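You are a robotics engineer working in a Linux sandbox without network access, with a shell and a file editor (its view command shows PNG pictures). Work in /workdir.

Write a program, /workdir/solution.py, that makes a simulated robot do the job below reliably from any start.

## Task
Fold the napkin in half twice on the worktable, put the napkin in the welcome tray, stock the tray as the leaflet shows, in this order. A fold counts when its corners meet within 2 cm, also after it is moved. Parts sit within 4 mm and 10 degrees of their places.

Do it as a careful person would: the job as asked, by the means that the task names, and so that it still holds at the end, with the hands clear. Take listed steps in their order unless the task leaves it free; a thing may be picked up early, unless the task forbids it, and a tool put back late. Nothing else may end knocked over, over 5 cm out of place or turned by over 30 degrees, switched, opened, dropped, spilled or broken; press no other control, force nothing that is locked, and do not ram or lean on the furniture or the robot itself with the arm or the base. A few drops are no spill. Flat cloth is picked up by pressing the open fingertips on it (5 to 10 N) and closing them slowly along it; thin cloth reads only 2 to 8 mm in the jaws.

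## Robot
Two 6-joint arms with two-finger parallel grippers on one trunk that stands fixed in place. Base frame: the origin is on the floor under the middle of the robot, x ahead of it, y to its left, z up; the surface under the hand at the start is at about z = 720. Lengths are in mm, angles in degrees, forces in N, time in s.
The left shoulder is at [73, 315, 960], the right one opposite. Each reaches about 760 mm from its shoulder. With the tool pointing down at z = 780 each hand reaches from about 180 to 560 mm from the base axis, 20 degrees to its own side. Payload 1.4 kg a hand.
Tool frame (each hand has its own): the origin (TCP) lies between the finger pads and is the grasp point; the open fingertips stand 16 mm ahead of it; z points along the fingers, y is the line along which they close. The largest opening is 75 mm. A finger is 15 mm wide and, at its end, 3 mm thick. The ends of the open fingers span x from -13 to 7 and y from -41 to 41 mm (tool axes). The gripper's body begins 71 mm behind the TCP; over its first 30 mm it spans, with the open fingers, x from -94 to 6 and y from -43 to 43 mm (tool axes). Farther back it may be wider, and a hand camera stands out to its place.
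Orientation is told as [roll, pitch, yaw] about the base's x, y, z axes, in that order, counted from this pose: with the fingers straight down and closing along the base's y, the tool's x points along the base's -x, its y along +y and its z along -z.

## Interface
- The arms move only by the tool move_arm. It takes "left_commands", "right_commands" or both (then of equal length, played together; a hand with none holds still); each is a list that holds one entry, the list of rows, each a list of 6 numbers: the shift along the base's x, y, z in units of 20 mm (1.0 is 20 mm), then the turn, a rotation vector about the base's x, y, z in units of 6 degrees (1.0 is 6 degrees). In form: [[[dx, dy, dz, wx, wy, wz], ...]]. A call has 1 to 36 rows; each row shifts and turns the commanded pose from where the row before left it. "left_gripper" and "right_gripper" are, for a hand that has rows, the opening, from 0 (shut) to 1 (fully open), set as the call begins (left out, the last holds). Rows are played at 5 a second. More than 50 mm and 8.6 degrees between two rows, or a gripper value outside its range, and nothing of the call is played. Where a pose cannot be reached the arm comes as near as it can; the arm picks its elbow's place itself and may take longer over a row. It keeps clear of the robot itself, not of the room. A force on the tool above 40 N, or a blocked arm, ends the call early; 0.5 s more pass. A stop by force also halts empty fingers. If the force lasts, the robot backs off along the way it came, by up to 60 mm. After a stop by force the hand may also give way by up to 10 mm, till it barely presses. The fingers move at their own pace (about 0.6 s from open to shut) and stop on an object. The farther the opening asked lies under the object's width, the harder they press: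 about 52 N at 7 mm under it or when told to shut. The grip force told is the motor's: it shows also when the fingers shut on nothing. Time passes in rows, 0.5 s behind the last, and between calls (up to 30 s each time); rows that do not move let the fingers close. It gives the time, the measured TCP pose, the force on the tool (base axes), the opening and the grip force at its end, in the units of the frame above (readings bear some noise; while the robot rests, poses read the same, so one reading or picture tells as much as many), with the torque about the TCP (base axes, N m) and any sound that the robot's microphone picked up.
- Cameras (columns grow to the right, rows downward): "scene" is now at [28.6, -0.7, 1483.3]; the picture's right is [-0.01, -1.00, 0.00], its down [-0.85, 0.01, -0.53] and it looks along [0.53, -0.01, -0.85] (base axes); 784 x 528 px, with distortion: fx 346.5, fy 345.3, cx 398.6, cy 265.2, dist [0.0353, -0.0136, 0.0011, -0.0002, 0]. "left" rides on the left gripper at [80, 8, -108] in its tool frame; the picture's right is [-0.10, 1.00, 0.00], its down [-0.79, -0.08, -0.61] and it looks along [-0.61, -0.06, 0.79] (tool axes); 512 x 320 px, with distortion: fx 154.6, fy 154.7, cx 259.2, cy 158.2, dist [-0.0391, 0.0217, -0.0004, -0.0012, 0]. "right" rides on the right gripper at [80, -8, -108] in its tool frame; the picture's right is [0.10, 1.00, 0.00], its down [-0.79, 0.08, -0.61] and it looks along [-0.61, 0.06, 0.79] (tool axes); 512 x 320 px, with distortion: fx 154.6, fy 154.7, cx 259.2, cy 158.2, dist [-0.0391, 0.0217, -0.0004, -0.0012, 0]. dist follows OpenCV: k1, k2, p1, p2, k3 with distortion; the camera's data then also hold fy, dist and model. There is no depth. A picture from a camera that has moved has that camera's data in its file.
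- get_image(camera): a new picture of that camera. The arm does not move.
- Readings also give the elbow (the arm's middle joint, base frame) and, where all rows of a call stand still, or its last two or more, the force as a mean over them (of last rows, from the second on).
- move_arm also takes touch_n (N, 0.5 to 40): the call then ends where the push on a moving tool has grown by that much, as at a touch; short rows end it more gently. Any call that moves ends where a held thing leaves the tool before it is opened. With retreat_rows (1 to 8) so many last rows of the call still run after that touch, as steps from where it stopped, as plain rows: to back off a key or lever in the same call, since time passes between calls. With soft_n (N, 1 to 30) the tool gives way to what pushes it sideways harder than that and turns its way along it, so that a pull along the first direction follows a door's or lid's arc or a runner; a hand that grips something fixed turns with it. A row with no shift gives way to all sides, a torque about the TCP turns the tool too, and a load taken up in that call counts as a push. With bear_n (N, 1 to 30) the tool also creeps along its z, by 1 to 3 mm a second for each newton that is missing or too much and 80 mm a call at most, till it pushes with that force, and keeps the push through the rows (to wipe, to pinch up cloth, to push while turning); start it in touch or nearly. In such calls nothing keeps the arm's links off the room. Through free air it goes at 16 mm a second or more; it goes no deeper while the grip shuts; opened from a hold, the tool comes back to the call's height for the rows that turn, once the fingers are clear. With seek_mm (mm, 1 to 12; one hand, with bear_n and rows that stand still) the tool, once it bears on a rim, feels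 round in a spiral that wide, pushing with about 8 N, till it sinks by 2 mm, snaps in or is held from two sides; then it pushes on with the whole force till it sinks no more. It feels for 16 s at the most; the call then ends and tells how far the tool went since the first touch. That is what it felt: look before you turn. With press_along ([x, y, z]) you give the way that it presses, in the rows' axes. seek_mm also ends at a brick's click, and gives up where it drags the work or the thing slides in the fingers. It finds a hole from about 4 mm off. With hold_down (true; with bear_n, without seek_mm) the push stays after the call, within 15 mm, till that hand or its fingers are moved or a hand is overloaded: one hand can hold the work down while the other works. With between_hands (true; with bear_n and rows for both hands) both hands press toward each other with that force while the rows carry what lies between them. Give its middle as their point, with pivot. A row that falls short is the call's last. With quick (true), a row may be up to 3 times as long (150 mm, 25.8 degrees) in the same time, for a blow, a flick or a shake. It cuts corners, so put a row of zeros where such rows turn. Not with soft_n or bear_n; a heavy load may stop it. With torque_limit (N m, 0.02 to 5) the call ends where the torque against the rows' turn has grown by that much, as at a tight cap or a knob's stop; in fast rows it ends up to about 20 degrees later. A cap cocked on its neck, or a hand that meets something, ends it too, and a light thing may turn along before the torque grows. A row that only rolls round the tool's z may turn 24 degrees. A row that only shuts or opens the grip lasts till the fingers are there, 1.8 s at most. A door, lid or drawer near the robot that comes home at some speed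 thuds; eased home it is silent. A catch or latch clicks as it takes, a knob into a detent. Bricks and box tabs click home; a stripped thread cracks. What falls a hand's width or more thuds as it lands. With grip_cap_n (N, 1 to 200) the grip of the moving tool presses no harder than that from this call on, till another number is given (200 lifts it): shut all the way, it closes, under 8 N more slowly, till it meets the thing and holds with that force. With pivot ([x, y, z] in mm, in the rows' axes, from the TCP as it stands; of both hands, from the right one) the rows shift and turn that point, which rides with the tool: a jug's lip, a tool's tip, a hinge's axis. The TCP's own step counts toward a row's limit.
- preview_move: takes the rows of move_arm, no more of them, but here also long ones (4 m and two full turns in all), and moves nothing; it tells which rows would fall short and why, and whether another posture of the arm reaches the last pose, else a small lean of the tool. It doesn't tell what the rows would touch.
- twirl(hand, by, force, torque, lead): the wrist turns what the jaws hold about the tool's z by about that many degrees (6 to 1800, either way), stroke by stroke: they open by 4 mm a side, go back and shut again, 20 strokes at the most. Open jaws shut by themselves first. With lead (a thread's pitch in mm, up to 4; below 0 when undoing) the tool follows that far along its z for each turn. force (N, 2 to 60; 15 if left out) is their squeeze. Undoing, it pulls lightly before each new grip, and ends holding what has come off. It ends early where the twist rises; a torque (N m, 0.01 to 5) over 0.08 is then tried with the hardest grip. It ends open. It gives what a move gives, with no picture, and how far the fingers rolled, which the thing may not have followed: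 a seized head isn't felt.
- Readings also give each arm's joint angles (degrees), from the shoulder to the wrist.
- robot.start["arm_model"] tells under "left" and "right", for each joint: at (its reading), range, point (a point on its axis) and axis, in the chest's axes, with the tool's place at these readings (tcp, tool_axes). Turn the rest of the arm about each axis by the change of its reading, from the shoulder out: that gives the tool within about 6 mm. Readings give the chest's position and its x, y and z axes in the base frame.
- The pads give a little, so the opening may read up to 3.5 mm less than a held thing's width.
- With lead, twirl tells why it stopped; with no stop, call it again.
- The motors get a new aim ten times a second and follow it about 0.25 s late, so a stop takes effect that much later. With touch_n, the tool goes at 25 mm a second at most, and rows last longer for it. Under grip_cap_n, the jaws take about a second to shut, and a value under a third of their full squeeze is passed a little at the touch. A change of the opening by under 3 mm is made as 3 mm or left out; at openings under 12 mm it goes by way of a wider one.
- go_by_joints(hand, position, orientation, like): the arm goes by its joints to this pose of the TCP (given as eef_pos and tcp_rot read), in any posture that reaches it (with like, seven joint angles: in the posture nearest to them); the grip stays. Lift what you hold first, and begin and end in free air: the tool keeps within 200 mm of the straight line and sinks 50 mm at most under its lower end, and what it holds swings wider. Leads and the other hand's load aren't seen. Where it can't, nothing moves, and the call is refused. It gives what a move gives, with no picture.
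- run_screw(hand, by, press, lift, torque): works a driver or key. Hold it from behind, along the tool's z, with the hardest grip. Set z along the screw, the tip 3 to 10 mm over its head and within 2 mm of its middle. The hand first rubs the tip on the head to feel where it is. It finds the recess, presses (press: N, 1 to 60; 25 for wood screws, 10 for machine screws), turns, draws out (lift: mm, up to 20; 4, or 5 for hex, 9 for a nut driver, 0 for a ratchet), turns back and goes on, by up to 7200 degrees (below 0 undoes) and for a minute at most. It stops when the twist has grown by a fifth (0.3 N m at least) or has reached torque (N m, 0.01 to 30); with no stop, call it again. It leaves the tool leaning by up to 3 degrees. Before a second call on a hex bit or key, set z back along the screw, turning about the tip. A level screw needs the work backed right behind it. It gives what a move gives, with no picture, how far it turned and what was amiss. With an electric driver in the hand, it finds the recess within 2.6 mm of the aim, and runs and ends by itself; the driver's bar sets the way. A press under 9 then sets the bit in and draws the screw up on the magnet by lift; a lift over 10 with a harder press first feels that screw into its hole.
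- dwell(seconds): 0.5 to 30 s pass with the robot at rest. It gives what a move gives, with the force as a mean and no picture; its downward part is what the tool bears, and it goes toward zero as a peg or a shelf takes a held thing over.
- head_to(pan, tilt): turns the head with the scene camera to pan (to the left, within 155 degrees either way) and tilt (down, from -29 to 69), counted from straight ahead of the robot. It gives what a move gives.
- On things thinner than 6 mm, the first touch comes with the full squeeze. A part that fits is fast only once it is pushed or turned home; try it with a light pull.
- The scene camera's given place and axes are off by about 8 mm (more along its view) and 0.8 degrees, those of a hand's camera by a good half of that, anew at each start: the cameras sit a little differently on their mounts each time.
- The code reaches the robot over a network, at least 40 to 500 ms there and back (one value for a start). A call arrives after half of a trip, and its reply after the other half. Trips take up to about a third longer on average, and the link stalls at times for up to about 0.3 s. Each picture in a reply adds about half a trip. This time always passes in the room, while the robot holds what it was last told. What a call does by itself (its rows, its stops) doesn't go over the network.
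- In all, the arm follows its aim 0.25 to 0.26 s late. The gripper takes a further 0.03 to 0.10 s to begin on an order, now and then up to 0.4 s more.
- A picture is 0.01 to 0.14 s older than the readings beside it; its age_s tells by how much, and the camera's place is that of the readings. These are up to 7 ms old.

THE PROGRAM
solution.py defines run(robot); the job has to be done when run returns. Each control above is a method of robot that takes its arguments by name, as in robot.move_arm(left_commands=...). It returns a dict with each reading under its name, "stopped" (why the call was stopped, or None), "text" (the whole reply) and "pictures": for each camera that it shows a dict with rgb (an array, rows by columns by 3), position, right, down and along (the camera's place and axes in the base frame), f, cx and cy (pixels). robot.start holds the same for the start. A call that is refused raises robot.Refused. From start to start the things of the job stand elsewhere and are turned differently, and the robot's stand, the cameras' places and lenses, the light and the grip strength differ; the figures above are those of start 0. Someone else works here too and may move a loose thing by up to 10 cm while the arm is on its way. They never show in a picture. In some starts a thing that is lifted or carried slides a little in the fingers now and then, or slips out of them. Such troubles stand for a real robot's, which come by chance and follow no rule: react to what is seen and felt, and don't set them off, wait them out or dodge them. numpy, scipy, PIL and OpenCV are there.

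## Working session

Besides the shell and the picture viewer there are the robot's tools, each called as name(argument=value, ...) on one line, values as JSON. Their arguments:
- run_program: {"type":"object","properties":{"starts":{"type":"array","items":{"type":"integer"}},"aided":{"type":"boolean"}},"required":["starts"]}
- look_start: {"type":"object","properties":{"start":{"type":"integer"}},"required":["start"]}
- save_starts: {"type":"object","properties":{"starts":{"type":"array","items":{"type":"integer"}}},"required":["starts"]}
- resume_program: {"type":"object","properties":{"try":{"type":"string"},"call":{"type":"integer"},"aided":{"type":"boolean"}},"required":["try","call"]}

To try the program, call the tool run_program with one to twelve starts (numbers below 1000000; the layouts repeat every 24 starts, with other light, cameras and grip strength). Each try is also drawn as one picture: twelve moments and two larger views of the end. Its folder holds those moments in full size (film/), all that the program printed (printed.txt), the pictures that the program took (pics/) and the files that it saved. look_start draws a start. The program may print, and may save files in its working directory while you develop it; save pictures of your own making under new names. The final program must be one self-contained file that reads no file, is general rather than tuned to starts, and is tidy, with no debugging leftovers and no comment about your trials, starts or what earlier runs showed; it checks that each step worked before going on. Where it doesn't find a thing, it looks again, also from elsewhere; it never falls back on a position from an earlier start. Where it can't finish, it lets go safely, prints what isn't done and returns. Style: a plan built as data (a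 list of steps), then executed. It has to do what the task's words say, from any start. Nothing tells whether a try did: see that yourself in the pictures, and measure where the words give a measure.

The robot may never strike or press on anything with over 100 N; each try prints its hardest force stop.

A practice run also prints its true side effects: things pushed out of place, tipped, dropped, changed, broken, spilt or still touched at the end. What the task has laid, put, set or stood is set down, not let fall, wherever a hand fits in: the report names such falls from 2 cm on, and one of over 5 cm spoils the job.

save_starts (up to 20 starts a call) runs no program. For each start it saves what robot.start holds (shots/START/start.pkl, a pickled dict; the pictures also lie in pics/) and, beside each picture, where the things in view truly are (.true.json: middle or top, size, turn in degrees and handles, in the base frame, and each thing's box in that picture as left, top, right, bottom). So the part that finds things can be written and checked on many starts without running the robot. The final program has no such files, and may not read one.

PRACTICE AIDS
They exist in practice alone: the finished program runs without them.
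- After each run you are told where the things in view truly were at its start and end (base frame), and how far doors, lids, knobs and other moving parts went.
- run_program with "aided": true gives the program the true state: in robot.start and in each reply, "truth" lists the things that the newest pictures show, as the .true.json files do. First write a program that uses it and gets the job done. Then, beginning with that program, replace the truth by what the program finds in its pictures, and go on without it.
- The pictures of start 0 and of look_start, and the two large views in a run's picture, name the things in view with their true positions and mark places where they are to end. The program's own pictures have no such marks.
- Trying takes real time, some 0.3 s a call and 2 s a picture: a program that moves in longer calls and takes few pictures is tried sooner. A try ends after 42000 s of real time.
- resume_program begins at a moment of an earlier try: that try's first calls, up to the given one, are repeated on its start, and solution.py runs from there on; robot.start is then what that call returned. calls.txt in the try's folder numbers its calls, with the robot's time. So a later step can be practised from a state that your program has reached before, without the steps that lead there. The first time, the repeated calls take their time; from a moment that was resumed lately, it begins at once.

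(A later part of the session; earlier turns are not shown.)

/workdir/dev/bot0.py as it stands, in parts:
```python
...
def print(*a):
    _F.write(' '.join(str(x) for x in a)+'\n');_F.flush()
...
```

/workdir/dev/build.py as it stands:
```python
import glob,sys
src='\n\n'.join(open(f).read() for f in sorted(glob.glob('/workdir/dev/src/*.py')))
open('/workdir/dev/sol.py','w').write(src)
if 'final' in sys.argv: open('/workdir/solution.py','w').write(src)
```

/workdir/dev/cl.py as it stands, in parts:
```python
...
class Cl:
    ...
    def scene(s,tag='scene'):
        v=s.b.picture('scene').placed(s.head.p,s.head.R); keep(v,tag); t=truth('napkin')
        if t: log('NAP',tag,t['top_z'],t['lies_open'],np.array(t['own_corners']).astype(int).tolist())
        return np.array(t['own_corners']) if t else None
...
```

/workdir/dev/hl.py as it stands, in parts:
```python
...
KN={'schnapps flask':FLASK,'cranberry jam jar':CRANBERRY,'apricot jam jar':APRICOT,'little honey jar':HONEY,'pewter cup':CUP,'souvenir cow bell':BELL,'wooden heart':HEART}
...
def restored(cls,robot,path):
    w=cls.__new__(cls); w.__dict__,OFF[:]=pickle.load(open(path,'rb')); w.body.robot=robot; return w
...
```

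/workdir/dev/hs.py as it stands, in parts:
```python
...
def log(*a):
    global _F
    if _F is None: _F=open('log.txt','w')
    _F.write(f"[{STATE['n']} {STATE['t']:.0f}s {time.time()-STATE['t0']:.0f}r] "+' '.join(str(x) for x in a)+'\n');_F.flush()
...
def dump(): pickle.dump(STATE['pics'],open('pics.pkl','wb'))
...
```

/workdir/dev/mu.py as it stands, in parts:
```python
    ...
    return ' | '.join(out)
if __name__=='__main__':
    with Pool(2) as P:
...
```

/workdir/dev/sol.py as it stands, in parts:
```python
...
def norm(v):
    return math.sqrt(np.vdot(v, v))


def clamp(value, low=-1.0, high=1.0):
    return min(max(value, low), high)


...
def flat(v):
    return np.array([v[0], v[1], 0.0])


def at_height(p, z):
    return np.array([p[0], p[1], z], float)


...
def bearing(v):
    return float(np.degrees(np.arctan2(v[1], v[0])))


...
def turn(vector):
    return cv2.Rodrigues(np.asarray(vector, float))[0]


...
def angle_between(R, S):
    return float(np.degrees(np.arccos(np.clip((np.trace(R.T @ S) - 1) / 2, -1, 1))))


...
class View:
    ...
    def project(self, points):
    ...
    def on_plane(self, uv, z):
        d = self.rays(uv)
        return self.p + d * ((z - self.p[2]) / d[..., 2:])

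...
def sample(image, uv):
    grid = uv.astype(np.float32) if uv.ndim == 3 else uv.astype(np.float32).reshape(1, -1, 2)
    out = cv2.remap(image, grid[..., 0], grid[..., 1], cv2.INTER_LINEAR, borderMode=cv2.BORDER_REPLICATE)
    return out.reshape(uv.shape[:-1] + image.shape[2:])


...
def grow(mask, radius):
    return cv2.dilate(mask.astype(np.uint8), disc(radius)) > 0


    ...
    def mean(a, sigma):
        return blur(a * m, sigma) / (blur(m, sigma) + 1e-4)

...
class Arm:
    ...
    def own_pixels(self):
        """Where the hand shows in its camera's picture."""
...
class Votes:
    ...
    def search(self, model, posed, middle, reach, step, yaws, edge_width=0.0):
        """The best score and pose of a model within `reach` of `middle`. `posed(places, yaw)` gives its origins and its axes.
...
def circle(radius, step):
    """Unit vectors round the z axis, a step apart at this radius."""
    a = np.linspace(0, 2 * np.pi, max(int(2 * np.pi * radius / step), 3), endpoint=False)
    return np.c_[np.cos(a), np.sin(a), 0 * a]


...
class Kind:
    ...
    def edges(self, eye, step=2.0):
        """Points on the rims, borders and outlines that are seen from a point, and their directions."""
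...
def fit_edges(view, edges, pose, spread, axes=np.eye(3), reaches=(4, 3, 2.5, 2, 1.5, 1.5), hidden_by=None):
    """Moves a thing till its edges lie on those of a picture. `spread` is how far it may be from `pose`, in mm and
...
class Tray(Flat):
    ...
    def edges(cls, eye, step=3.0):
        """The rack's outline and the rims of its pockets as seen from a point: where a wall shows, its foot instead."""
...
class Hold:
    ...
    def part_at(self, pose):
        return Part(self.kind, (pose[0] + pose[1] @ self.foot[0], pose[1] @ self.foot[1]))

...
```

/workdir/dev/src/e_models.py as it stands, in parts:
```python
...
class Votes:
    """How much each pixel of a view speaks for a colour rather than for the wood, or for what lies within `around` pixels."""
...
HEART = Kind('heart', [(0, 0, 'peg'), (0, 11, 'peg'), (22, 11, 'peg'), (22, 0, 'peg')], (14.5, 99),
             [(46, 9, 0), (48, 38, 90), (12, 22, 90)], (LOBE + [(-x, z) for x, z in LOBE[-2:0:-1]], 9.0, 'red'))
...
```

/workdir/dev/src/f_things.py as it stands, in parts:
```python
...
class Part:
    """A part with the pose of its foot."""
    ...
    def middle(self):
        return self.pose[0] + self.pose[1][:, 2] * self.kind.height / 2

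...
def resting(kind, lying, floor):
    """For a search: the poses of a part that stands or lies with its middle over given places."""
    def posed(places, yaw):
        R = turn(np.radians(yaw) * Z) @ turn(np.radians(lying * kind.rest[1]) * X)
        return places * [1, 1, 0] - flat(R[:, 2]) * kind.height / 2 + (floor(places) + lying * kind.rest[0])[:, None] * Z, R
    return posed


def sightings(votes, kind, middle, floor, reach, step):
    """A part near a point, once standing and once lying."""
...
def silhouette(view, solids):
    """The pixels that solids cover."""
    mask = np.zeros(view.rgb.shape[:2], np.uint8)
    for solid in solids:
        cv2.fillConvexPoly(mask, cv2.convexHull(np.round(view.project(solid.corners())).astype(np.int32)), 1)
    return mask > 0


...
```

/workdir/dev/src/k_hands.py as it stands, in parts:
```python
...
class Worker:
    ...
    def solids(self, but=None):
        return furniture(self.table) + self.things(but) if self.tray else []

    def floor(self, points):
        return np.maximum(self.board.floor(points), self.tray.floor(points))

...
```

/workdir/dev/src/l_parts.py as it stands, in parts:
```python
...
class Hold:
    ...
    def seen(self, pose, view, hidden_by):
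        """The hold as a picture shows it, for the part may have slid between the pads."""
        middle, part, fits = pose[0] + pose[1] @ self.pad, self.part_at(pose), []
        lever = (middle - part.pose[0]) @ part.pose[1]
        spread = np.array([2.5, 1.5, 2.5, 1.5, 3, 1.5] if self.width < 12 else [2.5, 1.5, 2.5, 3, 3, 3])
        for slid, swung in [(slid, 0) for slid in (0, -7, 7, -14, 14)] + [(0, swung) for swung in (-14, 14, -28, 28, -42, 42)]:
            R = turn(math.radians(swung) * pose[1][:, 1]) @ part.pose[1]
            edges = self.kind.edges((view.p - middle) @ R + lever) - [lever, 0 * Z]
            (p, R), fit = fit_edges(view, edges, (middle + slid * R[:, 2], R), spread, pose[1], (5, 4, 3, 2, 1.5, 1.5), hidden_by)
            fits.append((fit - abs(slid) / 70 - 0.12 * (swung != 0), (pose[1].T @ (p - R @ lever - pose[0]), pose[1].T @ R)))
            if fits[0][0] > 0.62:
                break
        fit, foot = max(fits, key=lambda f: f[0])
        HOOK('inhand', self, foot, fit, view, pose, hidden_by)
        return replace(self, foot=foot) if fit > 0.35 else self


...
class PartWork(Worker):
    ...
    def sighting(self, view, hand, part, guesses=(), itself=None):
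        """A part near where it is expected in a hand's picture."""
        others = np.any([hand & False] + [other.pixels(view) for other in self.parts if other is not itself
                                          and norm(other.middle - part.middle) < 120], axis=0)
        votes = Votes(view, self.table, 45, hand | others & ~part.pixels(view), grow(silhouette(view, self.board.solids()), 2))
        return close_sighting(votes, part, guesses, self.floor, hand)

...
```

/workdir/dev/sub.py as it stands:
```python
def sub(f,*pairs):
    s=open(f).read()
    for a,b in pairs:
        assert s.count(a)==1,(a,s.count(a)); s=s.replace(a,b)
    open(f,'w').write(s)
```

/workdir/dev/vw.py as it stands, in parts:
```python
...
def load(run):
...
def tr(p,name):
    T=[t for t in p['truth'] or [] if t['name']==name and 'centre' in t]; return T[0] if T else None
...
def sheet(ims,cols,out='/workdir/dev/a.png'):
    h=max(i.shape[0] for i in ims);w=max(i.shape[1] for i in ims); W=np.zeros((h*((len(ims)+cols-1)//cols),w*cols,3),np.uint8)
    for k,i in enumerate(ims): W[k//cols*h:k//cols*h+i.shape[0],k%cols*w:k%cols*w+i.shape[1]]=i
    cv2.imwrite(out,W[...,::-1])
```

```bash
cd /workdir/dev; for s in 1023 1027; do echo == $s; grep -E "heart|SET |stopped|sound|KEPT|inhand" ../runs/114_start$s/log.txt | awk '/SIGHT heart/{f=1} /SEATED heart/{f=0} f' | sed -E 's/^\[([0-9]+)[^]]*\]/\1/; s/ +/ /g; s/\[.(stock|in).*//; s/moved \[[^]]*\]//; s/OBSERVE cpu.*\] -?[0-9.]+ h/OBS h/; s/ open [0-9]+//; s/turn \[[^]]*\]//; s/(PICK.*) err \[[^]]*\]/\1/' | cut -c1-125 | head -42; done
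```

```text
== 1023
1119 SIGHT heart err [-1.8 -0.5 0.1] tilt 0/0  score 761 fit 0.75
1122 PICK left heart ypl [61.2 -0. 0. ] w 9 pad 0.0 cost 0.2 goal None [402.4 -6.2 720. ]
1125 inhand fit 0.72 shift [-20.2 1.8 -5. ]  err [ 1.7 -3.9 10.4] tilt 28/2
1128 inhand fit 1.00 shift [ 1.6 -1.3 0.3]  err [4.4 6.4 6.5] tilt 0/25
1130 SET [-0.6 1.6 7.3] F [0.5 1.2 4.2]
1134 TROUBLE the heart cannot be set down as it is held ['make', 'set_down', 'bring_over', 'first']
1136 OBS heart 293 [-5.7 9. 15. ] tilt 0/81
1139 SIGHT heart err [10.6 4.3 14.7] tilt 3/81  score 173 fit 0.50
1143 PICK right heart ypl [123.2 -5. 0. ] w 38 pad 0.0 cost 1.3 goal 6 [ 546.5 -343.4 726. ]
1146 TROUBLE the heart is not in the fingers 
1150 OBS heart 304 [-6.4 9.7 15. ] tilt 0/81
1152 SIGHT heart err [-17.1 -3.8 15.1] tilt 2/81  score 278 fit 0.52
1155 PICK right heart ypl [34.2 30. -0. ] w 9 pad 0.0 cost 1.1 goal 6 [ 546.5 -343.5 726. ]
1158 TROUBLE the heart is not in the fingers 
1161 OBS heart 287 [-6.2 9.8 15. ] tilt 0/81
1164 SIGHT heart err [ 0.9 9.6 -4.9] tilt 97/81  score 191 fit 0.33
1166 TROUBLE the heart is not where it was seen 
1169 OBS heart 289 [-6.6 9.5 15. ] tilt 0/81
1172 SIGHT heart err [17.2 9.7 15. ] tilt 0/81  score 115 fit 0.46
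1175 PICK right heart ypl [136.1 -5. 0. ] w 38 pad 0.0 cost 2.8 goal 6 [ 546.5 -343.5 726. ]
1176 ! stopped in row 1 (right hand): the held thing left the tool; the commanded pose is now the measured one
1176 stopped stopped in row 1 (right hand): the held thing left the tool; the commanded pose is now the measured one
1178 TROUBLE the heart is not in the fingers 
1182 OBS heart 270 [-8.1 9.3 15. ] tilt 0/81
1184 SIGHT heart err [-16.9 -6.6 14.9] tilt 0/81  score 193 fit 0.41
1186 TROUBLE the heart is not where it was seen 
1188 OBS heart 270 [-8.1 9.3 15. ] tilt 0/81
1191 SIGHT heart err [ 5.9 10.2 15. ] tilt 0/81  score 294 fit 0.52
1194 PICK right heart ypl [136.8 -35. 0. ] w 38 pad 0.0 cost 2.7 goal 6 [ 546.5 -343.4 726. ]
1197 TROUBLE the heart is not in the fingers 
1201 OBS heart 302 [-6.6 11.1 15. ] tilt 0/81
1204 SIGHT heart err [-4.3 7.2 0.2] tilt 92/81  score 247 fit 0.36
1206 TROUBLE the heart is not where it was seen 
1209 OBS heart 288 [-6.7 11. 15. ] tilt 0/81
1212 SIGHT heart err [ 8.8 12.8 14.9] tilt 1/81  score 370 fit 0.62
1215 PICK right heart ypl [134.1 -35. 0. ] w 38 pad 0.0 cost 4.2 goal 6 [ 546.5 -343.4 726. ]
1218 TROUBLE the heart is not in the fingers 
1222 OBS heart 294 [-8. 8.8 15. ] tilt 0/81
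1224 SIGHT heart err [-16.4 -4.8 14.5] tilt 2/81  score 234 fit 0.45
1226 TROUBLE the heart is not where it was seen 
1228 OBS heart 329 [-8. 8.8 15. ] tilt 0/81
1231 SIGHT heart err [ 6.7 -2.8 14.9] tilt 1/81  score 126 fit 0.39
== 1027
1088 SIGHT heart err [ 0.4 -5.9 -6.5] tilt 101/81  score 131 fit 0.26
1090 TROUBLE the heart is not where it was seen 
1093 OBS heart 359 [-0.8 4.4 -5.2] tilt 99/81
1095 SIGHT heart err [-24.8 3.1 14.5] tilt 2/81  score 120 fit 0.39
1097 TROUBLE the heart is not where it was seen 
1100 OBS heart 338 [-0.8 4.4 -5.2] tilt 99/81
1102 SIGHT heart err [-25.5 0.4 15. ] tilt 0/81  score 100 fit 0.32
1104 TROUBLE the heart is not where it was seen 
1107 OBS heart 341 [-0.8 4.4 -5.2] tilt 99/81
1109 SIGHT heart err [-25.3 2.6 14.4] tilt 2/81  score 173 fit 0.44
1111 TROUBLE the heart is not where it was seen 
1114 OBS heart 347 [-0.8 4.4 -5.2] tilt 99/81
1116 SIGHT heart err [-5.9 1.7 15.1] tilt 2/81  score 171 fit 0.49
1119 SIGHT heart err [-24.6 -2.6 14.2] tilt 1/81  score 295 fit 0.54
1123 PICK left heart ypl [ 7.3 -0. 0. ] w 9 pad 0.0 cost 0.1 goal None [402. 6.8 720. ]
1126 inhand fit 0.56 shift [-22.9 0.8 -5.9]  err [-13.4 11.2 20. ] tilt 27/79
1129 inhand fit 0.68 shift [-0.1 3.1 0.1]  err [ 4.3 11.2 20.4] tilt 2/64
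1131 SET [ 9.6 -2.7 7.9] F [0.1 0.9 2.2]
1135 TROUBLE the heart cannot be set down as it is held ['make', 'set_down', 'bring_over', 'first']
1141 SIGHT heart err [-2.3 2.2 -1.2] tilt 98/99  score 567 fit 0.79
1145 PICK left heart ypl [-120. 43.4 0. ] w 38 pad 11.0 cost 7.0 goal None [402. 6.8 720. ]
1148 inhand fit 0.63 shift [ 1.2 2.6 -1.2]  err [-0.9 1.6 -0.7] tilt 1/2
1150 SET [ 0. 5.3 -0.8] F [-2.2 4.9 3.2]
1159 SIGHT heart err [-1.8 2.6 0.1] tilt 1/0  score 781 fit 0.83
1162 PICK right heart ypl [130. 5. 0.] w 9 pad 0.0 cost 0.6 goal 6 [ 544. -294.9 726. ]
1165 inhand fit 0.84 shift [2.8 0.4 1.7]  err [ 0.8 2. -1.5] tilt 0/1
1173 inhand fit 0.61 shift [0.1 0.1 0.8]  err [ 0.6 0.9 -2.4] tilt 1/1
1173 KEPT 0 [0.1 0.1 0.8]
1176 INPOCKET heart True [-0.7 -0.1 -0. ] tilt 1 yaw -1 fit 0.72 score 0 true [-1.7 0.7 0. ] tilt 0 yaw -1
```

```bash
cd /workdir/dev; sed -n '/^def fit_edges/,/^def \|^class \|^@/p' src/e_models.py src/b_table.py src/a_geometry.py | head -50; grep -n -A4 "^HEART" src/e_models.py; sed -n '/^def resting/,/^def find_\(tray\|board\)/p' src/f_things.py | head -130
```

```text
def fit_edges(view, edges, pose, spread, axes=np.eye(3), reaches=(4, 3, 2.5, 2, 1.5, 1.5), hidden_by=None):
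    """Moves a thing till its edges lie on those of a picture. `spread` is how far it may be from `pose`, in mm and
    degrees along and about `axes`. Returns the pose and the share of the edges that are found."""
    image, frame = blur(view.rgb, 0.6), np.kron(np.eye(2), axes)
    scale, step = np.r_[spread[:3], np.radians(spread[3:])], np.zeros(6)

    def pixels(step, points=edges[:, 0]):
        p, R = nudged(pose, frame @ (step * scale))
        return view.project(p + points @ R.T)

    for reach in reaches:
        uv = pixels(step)
        along = pixels(step, edges[:, 0] + edges[:, 1]) - uv
        long = np.linalg.norm(along, axis=1) + 1e-6
        across = along[:, ::-1] * [1, -1] / long[:, None]
        s = np.arange(-reach - 1, reach + 1.1, 0.25)
        colours = np.mean([sample(image, (uv + k * along / long[:, None])[:, None] + s[:, None] * across[:, None]) for k in (-1, 0, 1)], axis=0)
        slope = np.gradient(colours, 0.25, axis=1)
        slope = np.linalg.norm(slope - 0.6 * slope.mean(-1, keepdims=True), axis=-1)
        slope = ndimage.gaussian_filter1d(slope, 1.5, axis=1) / np.sqrt(colours.mean((1, 2)) + 20)[:, None]
        peaks = (slope >= ndimage.maximum_filter1d(slope, 5, axis=1)) * (np.abs(s) <= reach)
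        best = (peaks * np.sqrt(slope) * np.exp(-(s / reach) ** 2)).argmax(1).clip(1, len(s) - 2)
        a, b, c = (slope[np.arange(len(uv)), best + k] for k in (-1, 0, 1))
        gap = s[best] + 0.125 * np.clip((c - a) / np.maximum(2 * b - a - c, 1e-6), -1, 1)
        usable = view.shows(uv, 4) & (True if hidden_by is None else sample(hidden_by.astype(np.float32), uv) < 0.5)
        clear = np.clip(b / 0.4 - 0.25, 0, 1) * peaks.any(1) * usable
        J = np.array([((pixels(step + 0.01 * d) - uv) * across).sum(1) / 0.01 for d in np.eye(6)]).T
        change = np.zeros(6)
        for _ in range(4):
            w = clear * long / (1 + ((gap - J @ change) / (0.3 * reach)) ** 2)
            change = np.linalg.solve(J.T * w @ J + np.eye(6), J.T @ (w * gap) - step)
        step += change
    found = (clear * long * (np.abs(gap - J @ change) < 0.7)).sum() / max((long * usable).sum(), 1)
    return nudged(pose, frame @ (step * scale)), found
# ---------------------------------------------------------------- the table as a map

TABLE_Z = 720.0
TABLE_SIZE = np.array([800.0, 1230.0])
TABLE_THICK = 25.0
# Where the near, right, left and far edge show, counted from the table's middle.
TABLE_EDGES = (-403.0, -624.5, 620.0, 409.5)
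CELL = 2.0


def find_edge(view, middle, out, half, search):
251:HEART = Kind('heart', [(0, 0, 'peg'), (0, 11, 'peg'), (22, 11, 'peg'), (22, 0, 'peg')], (14.5, 99),
252-             [(46, 9, 0), (48, 38, 90), (12, 22, 90)], (LOBE + [(-x, z) for x, z in LOBE[-2:0:-1]], 9.0, 'red'))
253-
254-
255-def nudged(pose, step):
def resting(kind, lying, floor):
    """For a search: the poses of a part that stands or lies with its middle over given places."""
    def posed(places, yaw):
        R = turn(np.radians(yaw) * Z) @ turn(np.radians(lying * kind.rest[1]) * X)
        return places * [1, 1, 0] - flat(R[:, 2]) * kind.height / 2 + (floor(places) + lying * kind.rest[0])[:, None] * Z, R
    return posed


def sightings(votes, kind, middle, floor, reach, step):
    """A part near a point, once standing and once lying."""
    view, found = votes.view, []
    for lying, yaws in ((False, range(0, 180, 30) if kind.slab else [0]), (True, range(0, 360, 20))):
        start = flat(view.on_plane(view.project(middle), floor(middle) + (kind.rest[0] if lying else kind.height / 2)))
        part = Part(kind, votes.search(kind, resting(kind, lying, floor), start, reach, step, yaws, EDGE_WIDTH)[1])
        found.append(part.fitted(view, np.array([2, 2, 0.1, 0.1, 0.1, 3]), reaches=(1.5, 1.5)).scored(votes))
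    return found


def close_sighting(votes, expected, guesses, floor, hand):
    """A part near where it is expected, or like one of some guesses, in a hand's picture in which the pixels `hand` are hidden."""
    view, kind, found = votes.view, expected.kind, []
    guessed = sorted((Part(kind, pose).scored(votes) for pose in guesses), key=lambda part: -part.score)[:3]
    for part in sightings(votes, kind, expected.middle, floor, 20, 4) + [expected] + guessed:
        middle, (foot, R) = part.middle, part.pose
        tries = [part.pose]
        if abs(R[2, 2]) > 0.98 and not kind.slab and kind.height < 60:
            tries.append((2 * middle - foot, R * [1, -1, -1]))
        if abs(R[2, 2]) < 0.35:
            spins = [turn(np.radians(a) * Z) for a in (-20, 20, 160, 180, 200)]
            tries += [resting(kind, True, floor)(middle[None], bearing((spin @ R)[:, 0])) for spin in spins]
        for p, R in tries:
            guess = Part(kind, (p.ravel(), R))
            for spread in ([4, 4, 1.0, 1, 1, 10], [2, 2, 2, 4, 4, 4]):
                guess = guess.fitted(view, np.array(spread), reaches=(4, 3, 2, 1.5), hidden_by=hand)
                found.append(guess.scored(votes))
    return max(found, key=lambda part: part.score * part.fit ** 2 * (1 - 0.5 * abs(part.pose[1][2, 2]) * math.hypot(*part.pose[1][2, :2]))
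               * (1 - 0.2 * (part.pose[1][2, 2] < -0.7)))


def silhouette(view, solids):
    """The pixels that solids cover."""
    mask = np.zeros(view.rgb.shape[:2], np.uint8)
    for solid in solids:
        cv2.fillConvexPoly(mask, cv2.convexHull(np.round(view.project(solid.corners())).astype(np.int32)), 1)
    return mask > 0


def find_parts(votes, table, floor, kinds, known):
    """The best sighting for each of the kinds in a head picture, so that no two claim the same spot.

    A kind is searched for unless its `known` parts still show where they were.
    """
    points = table.points[:300, 20:-10] + [-20, 0, 26]
    choices = [replace(part, score=part.fitted(votes.view, np.array([2, 2, 0.1, 0.1, 0.1, 3]), reaches=(1.5, 1.5)).scored(votes).score)
               for part in known]
    for kind in dict.fromkeys(kinds):
        if sum(part.kind is kind and part.score > SURE for part in choices) < kinds.count(kind):
            for peak in votes.peaks(kind.colours, points, 6 + kind.height / 6, 3 + 3 * kinds.count(kind)):
                choices += sightings(votes, kind, peak, floor, 6 * (2 + kind.height // 40), 6)
    found, wanted = [], list(kinds)
    while wanted:
        choices = [part for part in choices if part.kind in wanted]
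        if not choices:
            break
        best = max(choices, key=lambda part: part.score)
        found.append(best)
        wanted.remove(best.kind)
        votes = votes.without(best.pixels(votes.view))
        choices = [part.scored(votes) if norm(part.middle - best.middle) < 130 else part for part in choices]
    return found
```

```bash
cd /workdir/dev; cat > t220.py <<'E'
from vw import *
import hl
ims=[]
for r,lo,hi in(('114_start1023',1119,1153),('114_start1027',1086,1096)):
  for p in load(r):
    if lo<=p['n']<=hi and p.get('what') in('inhand','sight'):
        v=p['view']; part=p['parts'][0]; im=cv2.resize(v.rgb,None,fx=3,fy=3,interpolation=cv2.INTER_CUBIC); P,R=part.pose
        e=part.kind.edges((v.p-P)@R)[:,0]@R.T+P
        for u in v.project(e): cv2.circle(im,tuple((u*3+1).astype(int).tolist()),1,(0,255,0),-1)
        c=(v.project(part.middle)*3).astype(int); im=cv2.getRectSubPix(im,(400,400),tuple(map(float,c))); cv2.putText(im,f"{p['n']} {p['what']}",(3,16),0,.6,(0,0,255),2); ims.append(im)
sheet(ims,4)
E
python t220.py; cat ../runs/{082,083,085,095,114}_*/log.txt | grep inhand | python -c "
import sys,re,numpy as np
A=[]
for l in sys.stdin:
    m=re.search(r'fit ([-0-9.]+) shift \[([^]]*)\].*tilt (\d+)/(\d+)',l)
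    if m: A.append([float(m[1]),np.linalg.norm([float(x) for x in m[2].split()]),int(m[3]),int(m[4])])
A=np.array(A); print(len(A)); print([tuple(a.round(2).tolist()) for a in A if a[1]>9])"
```

```text
1186
[(0.89, 13.0, 25.0, 1.0), (0.86, 15.38, 24.0, 1.0), (0.85, 10.25, 24.0, 0.0), (0.8, 25.46, 45.0, 1.0), (0.6, 21.61, 38.0, 1.0), (0.51, 13.74, 14.0, 13.0), (0.47, 12.37, 13.0, 27.0), (0.64, 15.06, 14.0, 14.0), (0.68, 31.65, 38.0, 1.0), (0.53, 15.73, 21.0, 39.0), (0.89, 15.49, 25.0, 1.0), (0.78, 14.48, 26.0, 0.0), (0.84, 12.69, 25.0, 180.0), (0.6, 9.25, 2.0, 20.0), (0.57, 13.06, 4.0, 26.0), (0.48, 9.99, 98.0, 88.0), (0.47, 11.18, 1.0, 1.0), (0.55, 14.81, 4.0, 3.0), (0.43, 13.52, 6.0, 19.0), (0.57, 10.23, 5.0, 2.0), (0.64, 9.73, 4.0, 177.0), (0.52, 13.07, 6.0, 1.0), (0.43, 14.53, 99.0, 101.0), (0.65, 13.66, 11.0, 13.0), (0.72, 22.54, 28.0, 0.0), (0.83, 11.04, 12.0, 1.0), (0.59, 22.32, 28.0, 1.0), (0.2, 9.38, 2.0, 5.0), (0.85, 22.36, 28.0, 2.0), (0.62, 15.33, 2.0, 2.0), (0.87, 9.16, 14.0, 41.0), (0.72, 20.89, 28.0, 2.0), (0.88, 34.04, 42.0, 81.0), (0.39, 11.4, 91.0, 91.0), (0.56, 23.66, 27.0, 79.0)]
```

View /workdir/dev/a.png

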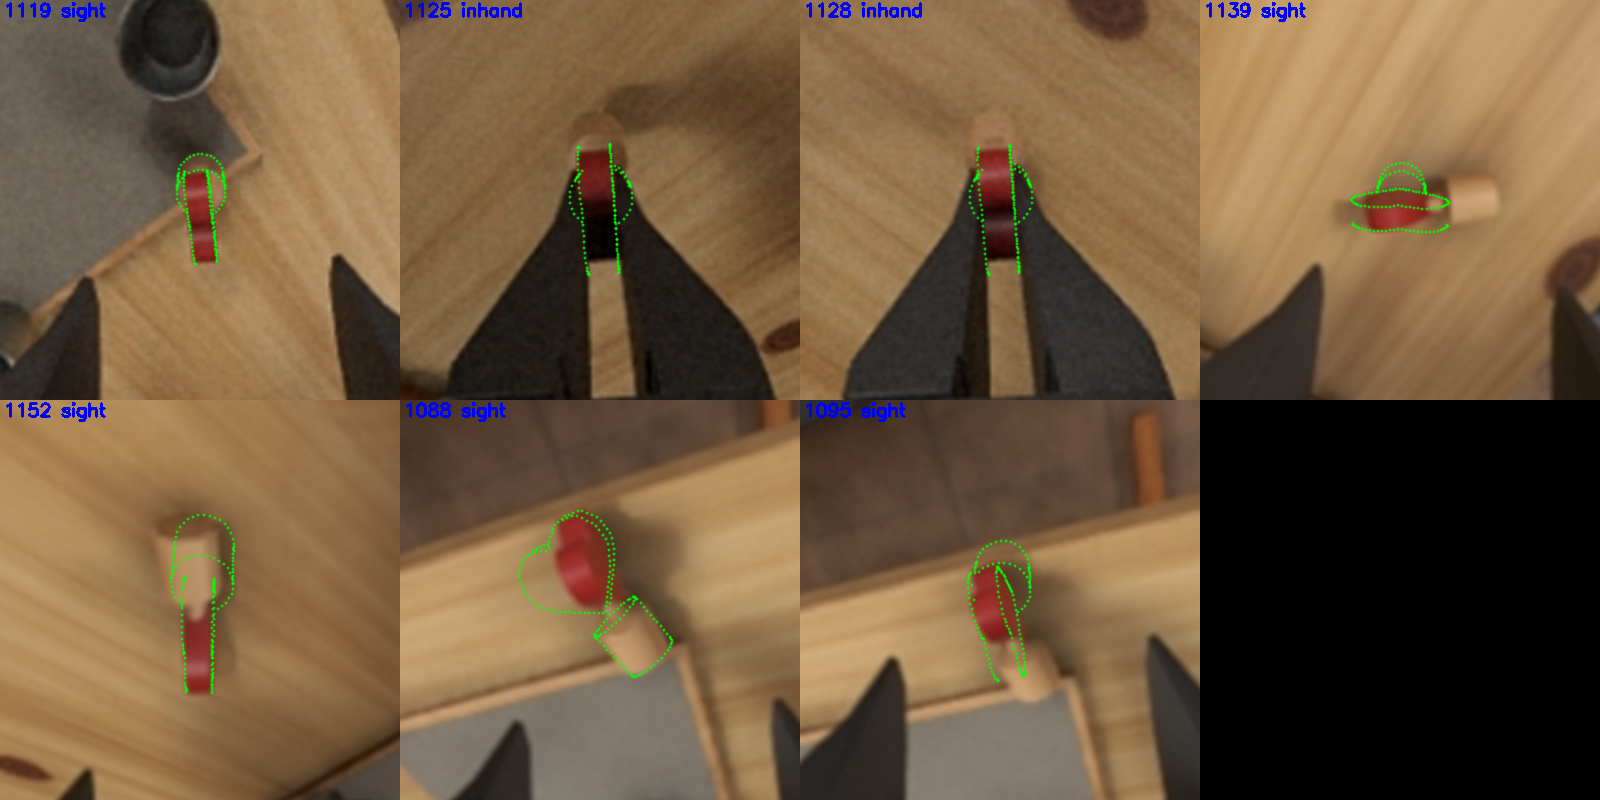

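```bash
cd /workdir/dev; sed -n '/^class Kind/,/^def nudged/p' src/e_models.py | cut -c1-170 | grep -v -E "^(FLASK|CRAN|APRI|HONEY|CUP|BELL| {10,}[\[(][0-9(])" | head -120;  sed -n '/^class Part/,/^def resting/p' src/f_things.py | head -150
```

```text
class Kind:
    """A part's shape above the middle of its foot: a turned profile of (height, radius, colour up to there),
    and perhaps a slab (outline in x and z, thickness, colour). Lying, its foot is at `rest` = (height, tilt).

    It can be taken by its `grips`, the best first: (height, width, the hand's yaw, or None for end to end).
    In the hand's pictures a held part `seems_farther` from the camera than it is, by so much.
    """
    name: str
    profile: list
    rest: tuple
    grips: list
    slab: tuple = None
    squeeze: float = 40.0
    seems_farther: float = 0.9

    @property
    def widest(self):
        return max(r for _, r, _ in self.profile)

    @property
    def height(self):
        return max([self.profile[-1][0]] + [z for _, z in self.slab[0]] if self.slab else [self.profile[-1][0]])

    @property
    def colours(self):
        return {colour for _, _, colour in self.profile + [self.slab] * bool(self.slab)} - {'peg'}

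    def radius(self, z):
        return np.interp(z, *np.array([(z, r) for z, r, _ in self.profile]).T, left=-1, right=-1)

    def contains(self, points):
        inside = np.hypot(points[..., 0], points[..., 1]) < self.radius(points[..., 2]) - 0.3
        if self.slab:
            mask = cv2.fillPoly(np.zeros((400, 400), np.uint8), [np.round((np.array(self.slab[0]) + [50, 0]) * 4).astype(np.int32)], 1)
            cells = np.clip(np.round((points[..., ::2] + [50, 0]) * 4), 0, 399).astype(int)
            inside |= shrink(mask, 2)[cells[..., 1], cells[..., 0]] & (np.abs(points[..., 1]) < self.slab[1] / 2 - 0.3)
        return inside

    def unhidden(self, points, eye):
        ways = (eye - points) / np.linalg.norm(eye - points, axis=-1, keepdims=True)
        return ~self.contains(points + np.geomspace(1.5, 60, 14)[:, None, None] * ways).any(0)

    @functools.cache
    def whole_skin(self, step):
        pieces = []
        for (z0, r0, _), (z1, r1, colour) in itertools.pairwise(self.profile):
            long = math.hypot(z1 - z0, r1 - r0)
            n = max(round(long / step), 1)
            for t in (np.arange(n) + 0.5) / n:
                r = r0 + t * (r1 - r0)
                ways = circle(r, step)
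                normals = ((z1 - z0) * ways - (r1 - r0) * Z) * 2 * np.pi * r / len(ways) / n
                pieces.append(Skin(r * ways + (z0 + t * (z1 - z0)) * Z, normals, np.full(len(ways), colour, object)))
        if self.slab:
            outline, thick, colour = self.slab
            pieces += [patch(outline, -side * thick / 2 * Y, side * X, Z, colour, step) for side in (-1, 1)]
            for a, b in itertools.pairwise(np.array(outline + outline[:1]) @ [X, Z]):
                pieces.append(patch(rectangle(-thick / 2, thick / 2, 0, norm(b - a)), a, Y, unit(b - a), colour, step))
        return joined(pieces)

    def skin(self, eye, step):
        """What is seen of it from a point."""
        whole = self.whole_skin(step)
        seen = (((eye - whole.points) * whole.normals).sum(1) > 0) & self.unhidden(whole.points, eye)
        return Skin(whole.points[seen], whole.normals[seen], whole.colours[seen])

    def edges(self, eye, step=2.0):
        """Points on the rims, borders and outlines that are seen from a point, and their directions."""
        edges = []
        for (z0, r0, below), (z1, r1, above) in itertools.pairwise(self.profile):
            ways = circle(r0, step)
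            if r0 > 0 and (below != above or z0 == z1 or z0 == 0):
                edges += zip(r0 * ways + z0 * Z, np.cross(Z, ways))
            cosine = (r0 + (r1 - r0) / (z1 - z0) * (eye[2] - z0)) / math.hypot(*eye[:2]) if z1 > z0 + 3 else 1
            for side in (-1, 1) if abs(cosine) < 1 else ():
                way = heading(bearing(eye) + side * np.degrees(np.arccos(cosine)))
                line = strokes(np.array([r0 * way + z0 * Z, r1 * way + z1 * Z]), step)
                edges += list(line[:len(line) // 2])
        for side in (-1, 1) if self.slab else ():
            edges += list(strokes(np.array(self.slab[0]) @ [X, Z] + side * self.slab[1] / 2 * Y, step))
        edges = np.array(edges)
        return edges[self.unhidden(edges[:, 0], eye)]


def jar(name, jam, lid):
    return Kind(name, [(0, 0, jam), (0, 19.3, jam), (13.5, 20, jam), (31, 20, 'label'), (36, 20, jam), (48, 20, lid), (48, 0, lid)],


LOBE = [(0, 26), (14, 38), (18.5, 44), (19, 51), (15.5, 57.5), (9, 60), (3, 58), (0, 55.5)]
             seems_farther=-0.9)
HEART = Kind('heart', [(0, 0, 'peg'), (0, 11, 'peg'), (22, 11, 'peg'), (22, 0, 'peg')], (14.5, 99),


def nudged(pose, step):
class Part:
    """A part with the pose of its foot."""
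    kind: Kind
    pose: tuple
    fit: float = 1.0
    score: float = 0.0

    @property
    def middle(self):
        return self.pose[0] + self.pose[1][:, 2] * self.kind.height / 2

    @property
    def lying(self):
        return bool(self.pose[1][2, 2] < 0.7)

    def solids(self):
        (p, R), (top, _, _), radius = self.pose, self.kind.profile[-1], self.kind.widest
        solids = [Solid(p + R[:, 2] * top / 2, R, np.array([radius, radius, top / 2]), True)]
        if self.kind.slab:
            half = np.array([np.max(self.kind.slab[0], axis=0)[0], self.kind.slab[1] / 2, (self.kind.height - top) / 2])
            solids.append(Solid(p + R[:, 2] * (top + half[2]), R, half))
        return solids

    def seen_from(self, view):
        return (view.p - self.pose[0]) @ self.pose[1]

    def pixels(self, view):
        points = self.pose[0] + self.kind.whole_skin(3.0).points @ self.pose[1].T
        return cv2.fillConvexPoly(np.zeros(view.rgb.shape[:2], np.uint8), cv2.convexHull(np.round(view.project(points)).astype(np.int32)), 1) > 0

    def fitted(self, view, spread, **options):
        pose, fit = fit_edges(view, self.kind.edges(self.seen_from(view)), self.pose, spread, **options)
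        return replace(self, pose=pose, fit=fit)

    def scored(self, votes):
        eye, placed = self.seen_from(votes.view), (self.pose[0][None], self.pose[1])
        score = votes.scores(self.kind.skin(eye, 3.0), *placed) + 3.0 * EDGE_WIDTH * votes.outlines(self.kind.edges(eye, 3.0), *placed)
        return replace(self, score=score[0] * self.fit)


def resting(kind, lying, floor):
```

```bash
cd /workdir/dev; cp -r src src_old24; grep -n -E "resting|\.rest\b|rest\[" src/*.py | cut -c1-200; grep -n -B1 -A2 -E "^(FLASK|CUP|BELL|HONEY)|^def jar" src/e_models.py | cut -c1-190; python - <<'E'
import glob,json,collections
S=collections.defaultdict(set)
for f in glob.glob('/workdir/shots/*/pics/*scene.true.json'):
    n=int(f.split('/')[3])%24; T=json.load(open(f)); T=T if isinstance(T,list) else next(v for v in T.values() if isinstance(v,list))
    for t in T:
        if t.get('tilt',0)>5: S[t['name'],t['tilt']].add(n)
for k,v in sorted(S.items()): print(k,sorted(v))
E
```

```text
src/f_things.py:234:def resting(kind, lying, floor):
src/f_things.py:237:        R = turn(np.radians(yaw) * Z) @ turn(np.radians(lying * kind.rest[1]) * X)
src/f_things.py:238:        return places * [1, 1, 0] - flat(R[:, 2]) * kind.height / 2 + (floor(places) + lying * kind.rest[0])[:, None] * Z, R
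src/f_things.py:246:        start = flat(view.on_plane(view.project(middle), floor(middle) + (kind.rest[0] if lying else kind.height / 2)))
src/f_things.py:247:        part = Part(kind, votes.search(kind, resting(kind, lying, floor), start, reach, step, yaws, EDGE_WIDTH)[1])
src/f_things.py:263:            tries += [resting(kind, True, floor)(middle[None], bearing((spin @ R)[:, 0])) for spin in spins]
src/l_parts.py:199:                for p, R in [resting(kind, True, self.floor)(spot[None], yaw)]]
src/l_parts.py:262:            foot, R = resting(part.kind, True, self.floor)(np.array([seen.pose[0], 2 * seen.middle - seen.pose[0]]), 0)
src/m_napkin.py:510:                self.loose = nearest[count:]
src/m_napkin.py:521:            self.put_aside(nearest[count - 1])
234-
235:def jar(name, jam, lid):
236-    return Kind(name, [(0, 0, jam), (0, 19.3, jam), (13.5, 20, jam), (31, 20, 'label'), (36, 20, jam), (48, 20, lid), (48, 0, lid)],
237-                (20, 90), [(36, 40, 0), (14, 40, 0), (24, 48, None)])
--
240-LOBE = [(0, 26), (14, 38), (18.5, 44), (19, 51), (15.5, 57.5), (9, 60), (3, 58), (0, 55.5)]
241:FLASK = Kind('flask', [(0, 0, 'brown'), (0, 19.5, 'brown'), (29, 20, 'brown'), (64.5, 20, 'label'), (78, 19.7, 'brown'), (94, 9.3, 'brown'),
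242-                       (112, 9.3, 'brown'), (112, 10, 'red'), (122, 10, 'red'), (122, 0, 'red')], (20, 90), [(66, 40, 0), (48, 40, 0), (20, 40, 0)],
243-             seems_farther=-0.9)
--
245-APRICOT = jar('apricot jar', 'orange', 'orange')
246:HONEY = jar('honey jar', 'amber', 'yellow')
247:CUP = Kind('cup', [(0, 0, 'pewter'), (0, 14.3, 'pewter'), (44, 17.9, 'pewter'), (44, 16.5, 'pewter'), (44, 0, 'hollow')],
248-           (14.5, 86), [(33, 35, 0), (14, 32, 0)], squeeze=32.0)
249:BELL = Kind('bell', [(0, 0, 'brass'), (0, 15.7, 'brass'), (24, 15.6, 'brass'), (40, 9.3, 'brass'), (40, 0, 'brass')], (16, 90),
250-            [(50, 6, 0), (25, 31, 90), (25, 31, 0), (25, 31, 45), (25, 31, 135)], (rectangle(-8.2, 8.2, 40, 55.7), 6.0, 'green'))
251-HEART = Kind('heart', [(0, 0, 'peg'), (0, 11, 'peg'), (22, 11, 'peg'), (22, 0, 'peg')], (14.5, 99),
('apricot jam jar', 19) [17]
('apricot jam jar', 90) [0, 3, 4, 6, 7, 11]
('apricot jam jar', 93) [5]
('cranberry jam jar', 90) [0, 1, 3, 6, 9, 12, 13, 17, 20, 21, 23]
('little honey jar', 90) [5]
('little honey jar', 93) [11, 22]
('pewter cup', 86) [4, 5, 7, 9, 10, 14, 20, 21]
('pewter cup', 87) [8]
('schnapps flask', 90) [1, 3, 5, 10, 11, 12, 13, 14, 16, 17, 18, 21, 22]
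('souvenir cow bell', 90) [10, 19, 23]
('wooden heart', 81) [19]
('wooden heart', 99) [0, 3, 5, 8, 10, 11, 17]
('wooden heart', 100) [6]
```

```bash
cd /workdir/dev; cat > t221.py <<'E'
"""in-hand fits again, all candidates -> /tmp/inhand.pkl"""
from vw import *
import hl,os
from multiprocessing import Pool
def one(r):
    out=[]
    try: P=load(r)
    except Exception: return out
    for p in P:
        if p.get('what')!='inhand': continue
        h,pose,view,hid=p['hold'],p['tool'],p['view'],p['hand']; part=h.part_at(pose)
        T=[t for t in p['truth'] or [] if hl.KN.get(t['name']) is h.kind and 'centre' in t]
        if not T: continue
        t=min(T,key=lambda t:norm(t['centre']-part.middle)); middle=pose[0]+pose[1]@h.pad; lever=(middle-part.pose[0])@part.pose[1]; fits=[]
        spread=np.array([2.5,1.5,2.5,1.5,3,1.5] if h.width<12 else [2.5,1.5,2.5,3,3,3])
        for slid,swung in [(s,0) for s in (0,-7,7,-14,14)]+[(0,s) for s in (-14,14,-28,28,-42,42)]:
            R=turn(math.radians(swung)*pose[1][:,1])@part.pose[1]; edges=h.kind.edges((view.p-middle)@R+lever)-[lever,0*Z]
            (q,R),fit=fit_edges(view,edges,(middle+slid*R[:,2],R),spread,pose[1],(5,4,3,2,1.5,1.5),hid)
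            vis=(sample(hid.astype('f4'),view.project(q+edges[:,0]@R.T))<.5).mean()
            fits.append((slid,swung,fit,vis,np.degrees(np.arccos(clamp(R[2,2]))),angle_between(R,part.pose[1])))
            if fits[0][2]>.62: break
        out.append((r,p['n'],h.kind.name,h.width,t['tilt'],fits))
    return out
if __name__=='__main__':
    with Pool(2) as Q: A=sum(Q.map(one,[os.path.basename(d) for n in('083','085','095','114','122') for d in glob.glob(f'/workdir/runs/{n}_*') if 'inhand' in open(d+'/log.txt').read()]),[])
    pickle.dump(A,open('/tmp/inhand.pkl','wb')); print(len(A),sum(len(a[5])>1 for a in A))
    for r,n,k,w,t,F in A:
        b=max(F,key=lambda f:f[2]-abs(f[0])/70-.12*(f[1]!=0))
        if b[5]>9 or abs(b[4]-t)>9: print(r[:3],r[9:],n,k[:5],w,'true',t,'first %.2f v%.2f t%.0f'%F[0][2:5],'best %d %d %.2f v%.2f t%.0f'%b[:5])
E
timeout 550 python t221.py 2>&1 | tail -45
```

```text
453 112
095 991 264 heart 9 true 1 first 0.56 v0.50 t1 best 0 -28 0.71 v0.13 t28
095 991 267 heart 9 true 27 first 0.35 v0.21 t2 best 7 0 0.81 v0.13 t2
095 987 101 cranb 40 true 109 first 0.21 v0.65 t90 best 0 0 0.21 v0.65 t90
095 1006 193 honey 40 true 1 first 0.54 v0.80 t2 best 0 14 0.95 v0.66 t12
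095 992 436 cup 35 true 13 first 0.61 v0.68 t11 best 0 0 0.61 v0.68 t11
114 1023 1125 heart 9 true 2 first 0.45 v0.52 t1 best 0 -28 0.84 v0.20 t28
114 1023 1128 heart 9 true 25 first 1.00 v0.17 t0 best 0 0 1.00 v0.17 t0
114 1023 1273 heart 9 true 81 first 0.33 v0.55 t1 best 0 -42 1.00 v0.17 t42
114 1023 1276 heart 9 true 120 first 0.69 v0.17 t1 best 0 0 0.69 v0.17 t1
114 1027 1126 heart 9 true 79 first 0.28 v0.49 t2 best 0 -28 0.68 v0.15 t27
114 1027 1129 heart 9 true 64 first 0.68 v0.16 t2 best 0 0 0.68 v0.16 t2
114 1027 1315 cup 35 true 14 first 0.62 v0.58 t3 best 0 0 0.62 v0.58 t3
114 1027 1332 cup 35 true 16 first 0.52 v0.57 t3 best 0 -14 0.65 v0.65 t12
114 1027 1367 cup 35 true 13 first 0.53 v0.56 t1 best 0 0 0.53 v0.56 t1
114 1027 1369 cup 35 true 12 first 0.55 v0.55 t2 best 0 0 0.55 v0.55 t2
114 1021 405 heart 9 true 2 first 0.48 v0.44 t1 best 0 -28 0.97 v0.11 t28
114 1021 409 heart 9 true 26 first 0.95 v0.10 t1 best 0 0 0.95 v0.10 t1
114 1021 681 heart 9 true 27 first 0.43 v0.45 t3 best 7 0 0.66 v0.10 t3
114 1021 684 heart 9 true 41 first 0.62 v0.18 t12 best 7 0 0.97 v0.05 t14
114 1021 781 cup 35 true 12 first 0.66 v0.68 t0 best 0 0 0.66 v0.68 t0
114 1025 25 apric 40 true 12 first 0.65 v0.67 t10 best 0 0 0.65 v0.67 t10
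122 1073 25 apric 40 true 13 first 0.66 v0.66 t12 best 0 0 0.66 v0.66 t12
```

```bash
cd /workdir/dev; python - <<'E'
from sub import sub
sub('src/e_models.py',("Lying, its foot is at `rest` = (height, tilt).","It can lie in the `rests`: (height of its foot, tilt, roll)."),
("    rest: tuple\n","    rests: list\n"),("                (20, 90), [(36","                [(20, 90, 0)], [(36"),
("(122, 0, 'red')], (20, 90), [(66, 40, 0), (48, 40, 0), (20, 40, 0)],\n             seems","(122, 0, 'red')],\n             [(20, 90, 0)], [(66, 40, 0), (48, 40, 0), (20, 40, 0)], seems"),
("(14.5, 86), [","[(14.5, 86, 0)], ["),("], (16, 90),","], [(16, 90, 0)],"),("], (14.5, 99),","], [(14.5, 99, 0), (11, 81, 90)],"))
sub('src/f_things.py',('''def resting(kind, lying, floor):
    """For a search: the poses of a part that stands or lies with its middle over given places."""
    def posed(places, yaw):
        R = turn(np.radians(yaw) * Z) @ turn(np.radians(lying * kind.rest[1]) * X)
        return places * [1, 1, 0] - flat(R[:, 2]) * kind.height / 2 + (floor(places) + lying * kind.rest[0])[:, None] * Z, R
''','''def resting(kind, rest, floor):
    """For a search: the poses of a part that stands or lies with its middle over given places."""
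    height, tilt, roll = rest

    def posed(places, yaw):
        R = turn(np.radians(yaw) * Z) @ turn(np.radians(tilt) * X) @ turn(np.radians(roll) * Z)
        return places * [1, 1, 0] - flat(R[:, 2]) * kind.height / 2 + (floor(places) + height)[:, None] * Z, R
'''),('''once standing and once lying."""
    view, found = votes.view, []
    for lying, yaws in ((False, range(0, 180, 30) if kind.slab else [0]), (True, range(0, 360, 20))):
        start = flat(view.on_plane(view.project(middle), floor(middle) + (kind.rest[0] if lying else kind.height / 2)))
        part = Part(kind, votes.search(kind, resting(kind, lying, floor),''','''standing and in each way that it can lie."""
    view, found = votes.view, []
    for rest, yaws in [((0, 0, 0), range(0, 180, 30) if kind.slab else [0])] + [(rest, range(0, 360, 20)) for rest in kind.rests]:
        start = flat(view.on_plane(view.project(middle), floor(middle) + (rest[0] or kind.height / 2)))
        part = Part(kind, votes.search(kind, resting(kind, rest, floor),'''),
('''            spins = [turn(np.radians(a) * Z) for a in (-20, 20, 160, 180, 200)]
            tries += [resting(kind, True, floor)(middle[None], bearing((spin @ R)[:, 0])) for spin in spins]
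''','''            tries += [resting(kind, part.rest, floor)(middle[None], bearing(R[:, 2]) + 90 + spin) for spin in (-20, 20, 160, 180, 200)]
'''),
('''        return bool(self.pose[1][2, 2] < 0.7)
''','''        return bool(self.pose[1][2, 2] < 0.7)

    @property
    def rest(self):
        return min(self.kind.rests, key=lambda rest: abs(math.sin(math.radians(rest[2])) - abs(self.pose[1][2, 0])))
'''))
sub('src/l_parts.py',("resting(kind, True, self.floor)","resting(kind, kind.rests[0], self.floor)"),("resting(part.kind, True, self.floor)","resting(part.kind, seen.rest, self.floor)"),
('''            fits.append((fit - abs(slid)''','''            fit *= min((1 - sample(hidden_by.astype(np.float32), view.project(p + edges[:, 0] @ R.T)).mean()) / 0.42, 1)
            fits.append((fit - abs(slid)'''))
E
python build.py; sed -n '/def observe/,/^    def [a-z_]*(self/p' src/k_hands.py | head -40; cat > t222.py <<'E'
"""heart sightings again with the present code"""
from vw import *
import hl,os
from multiprocessing import Pool
def one(r):
    out=[]; d='/workdir/runs/'+r
    P=load(r); F=sorted(glob.glob(d+'/spread_*.pkl')); 
    if not F: return out
    w=hl.restored(Job,None,F[0]); last=None
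    for p in P:
        t=tr(p,'wooden heart'); H=[x for x in p.get('parts',[]) if x.kind is HEART]
        if not t or not H: continue
        def err(x): return f"{norm(x.middle-t['centre']-hl.OFF):.0f}/{np.degrees(np.arccos(clamp(x.pose[1][2,2]))):.0f} s{x.score:.0f}"
        if p.get('what')=='sight':
            w.loose=[]; w.seated={}; a=w.left if p['tag']=='left' else w.right; a.opening=75
            e=replace(H[0],pose=(at_height(H[0].middle,720),np.eye(3))) if t['tilt']>45 else H[0]
            s=w.sighting(p['view'],a.own_pixels(),e); out.append(f"S{t['tilt']}:{err(s)} f{s.fit:.2f}")
        elif p['tag']=='scene' and t['centre']!=last:
            last=t['centre']; v=p['view']; votes=Votes(v,w.table,22,None,grow(silhouette(v,w.board.solids()),1)) if 0 else Votes(v,w.table,22)
            s=max(sightings(votes,HEART,H[0].middle,w.floor,18,6),key=lambda x:x.score); out.append(f"H{t['tilt']}:{err(s)}")
    return r[9:]+' '+' | '.join(out[:12])
if __name__=='__main__':
    with Pool(2) as Q:
        for x in Q.imap(one,[os.path.basename(d) for d in sorted(glob.glob('/workdir/runs/114_*')+glob.glob('/workdir/runs/131_*'))]): print(x)
E
timeout 550 python t222.py 2>&1 | cut -c1-330
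```

```text
    def observe(self):
        """Parks the hands and brings what is known of the things up to date with a head picture."""
        self.park()
        view = self.overview()
        self.find_large_things(view)
        self.table.add(view, self.covered(view.p))
        self.cloth = self.cloth_in(view)
        ignored = grow(silhouette(view, self.leaflet.solids()), 1)
        for part in self.parts[len(self.loose):]:
            ignored |= grow(part.pixels(view), 1)
        if self.cloth:
            ignored |= grow(cv2.fillPoly(np.zeros(ignored.shape, np.uint8), [np.round(view.project(self.cloth.outline)).astype(np.int32)], 1), 2)
        felt, known = grow(silhouette(view, self.board.solids()), 1), self.loose
        for mask in (ignored | silhouette(view, [self.tray.hull]), ignored):
            self.loose = find_parts(Votes(view, self.table, 22, mask, felt), self.table, self.floor, self.wanted, known)
            if self.cloth and self.tray.hull.distance(self.cloth.middle) > 0 or all(part.score > SURE / 2 for part in self.loose):
                break
        self.cloth = self.cloth_in(view)

    def cloth_in(self, view):
[]
[]
[]
[]
[]
[]
[]
[]
[]
[]
[]
[]
1176 H99:2/99 s1151
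1177 H0:2/0 s863
1178 H0:2/0 s706
1183 H0:2/0 s1057
1186 H99:2/99 s1099
1190 H0:1/0 s1081
```

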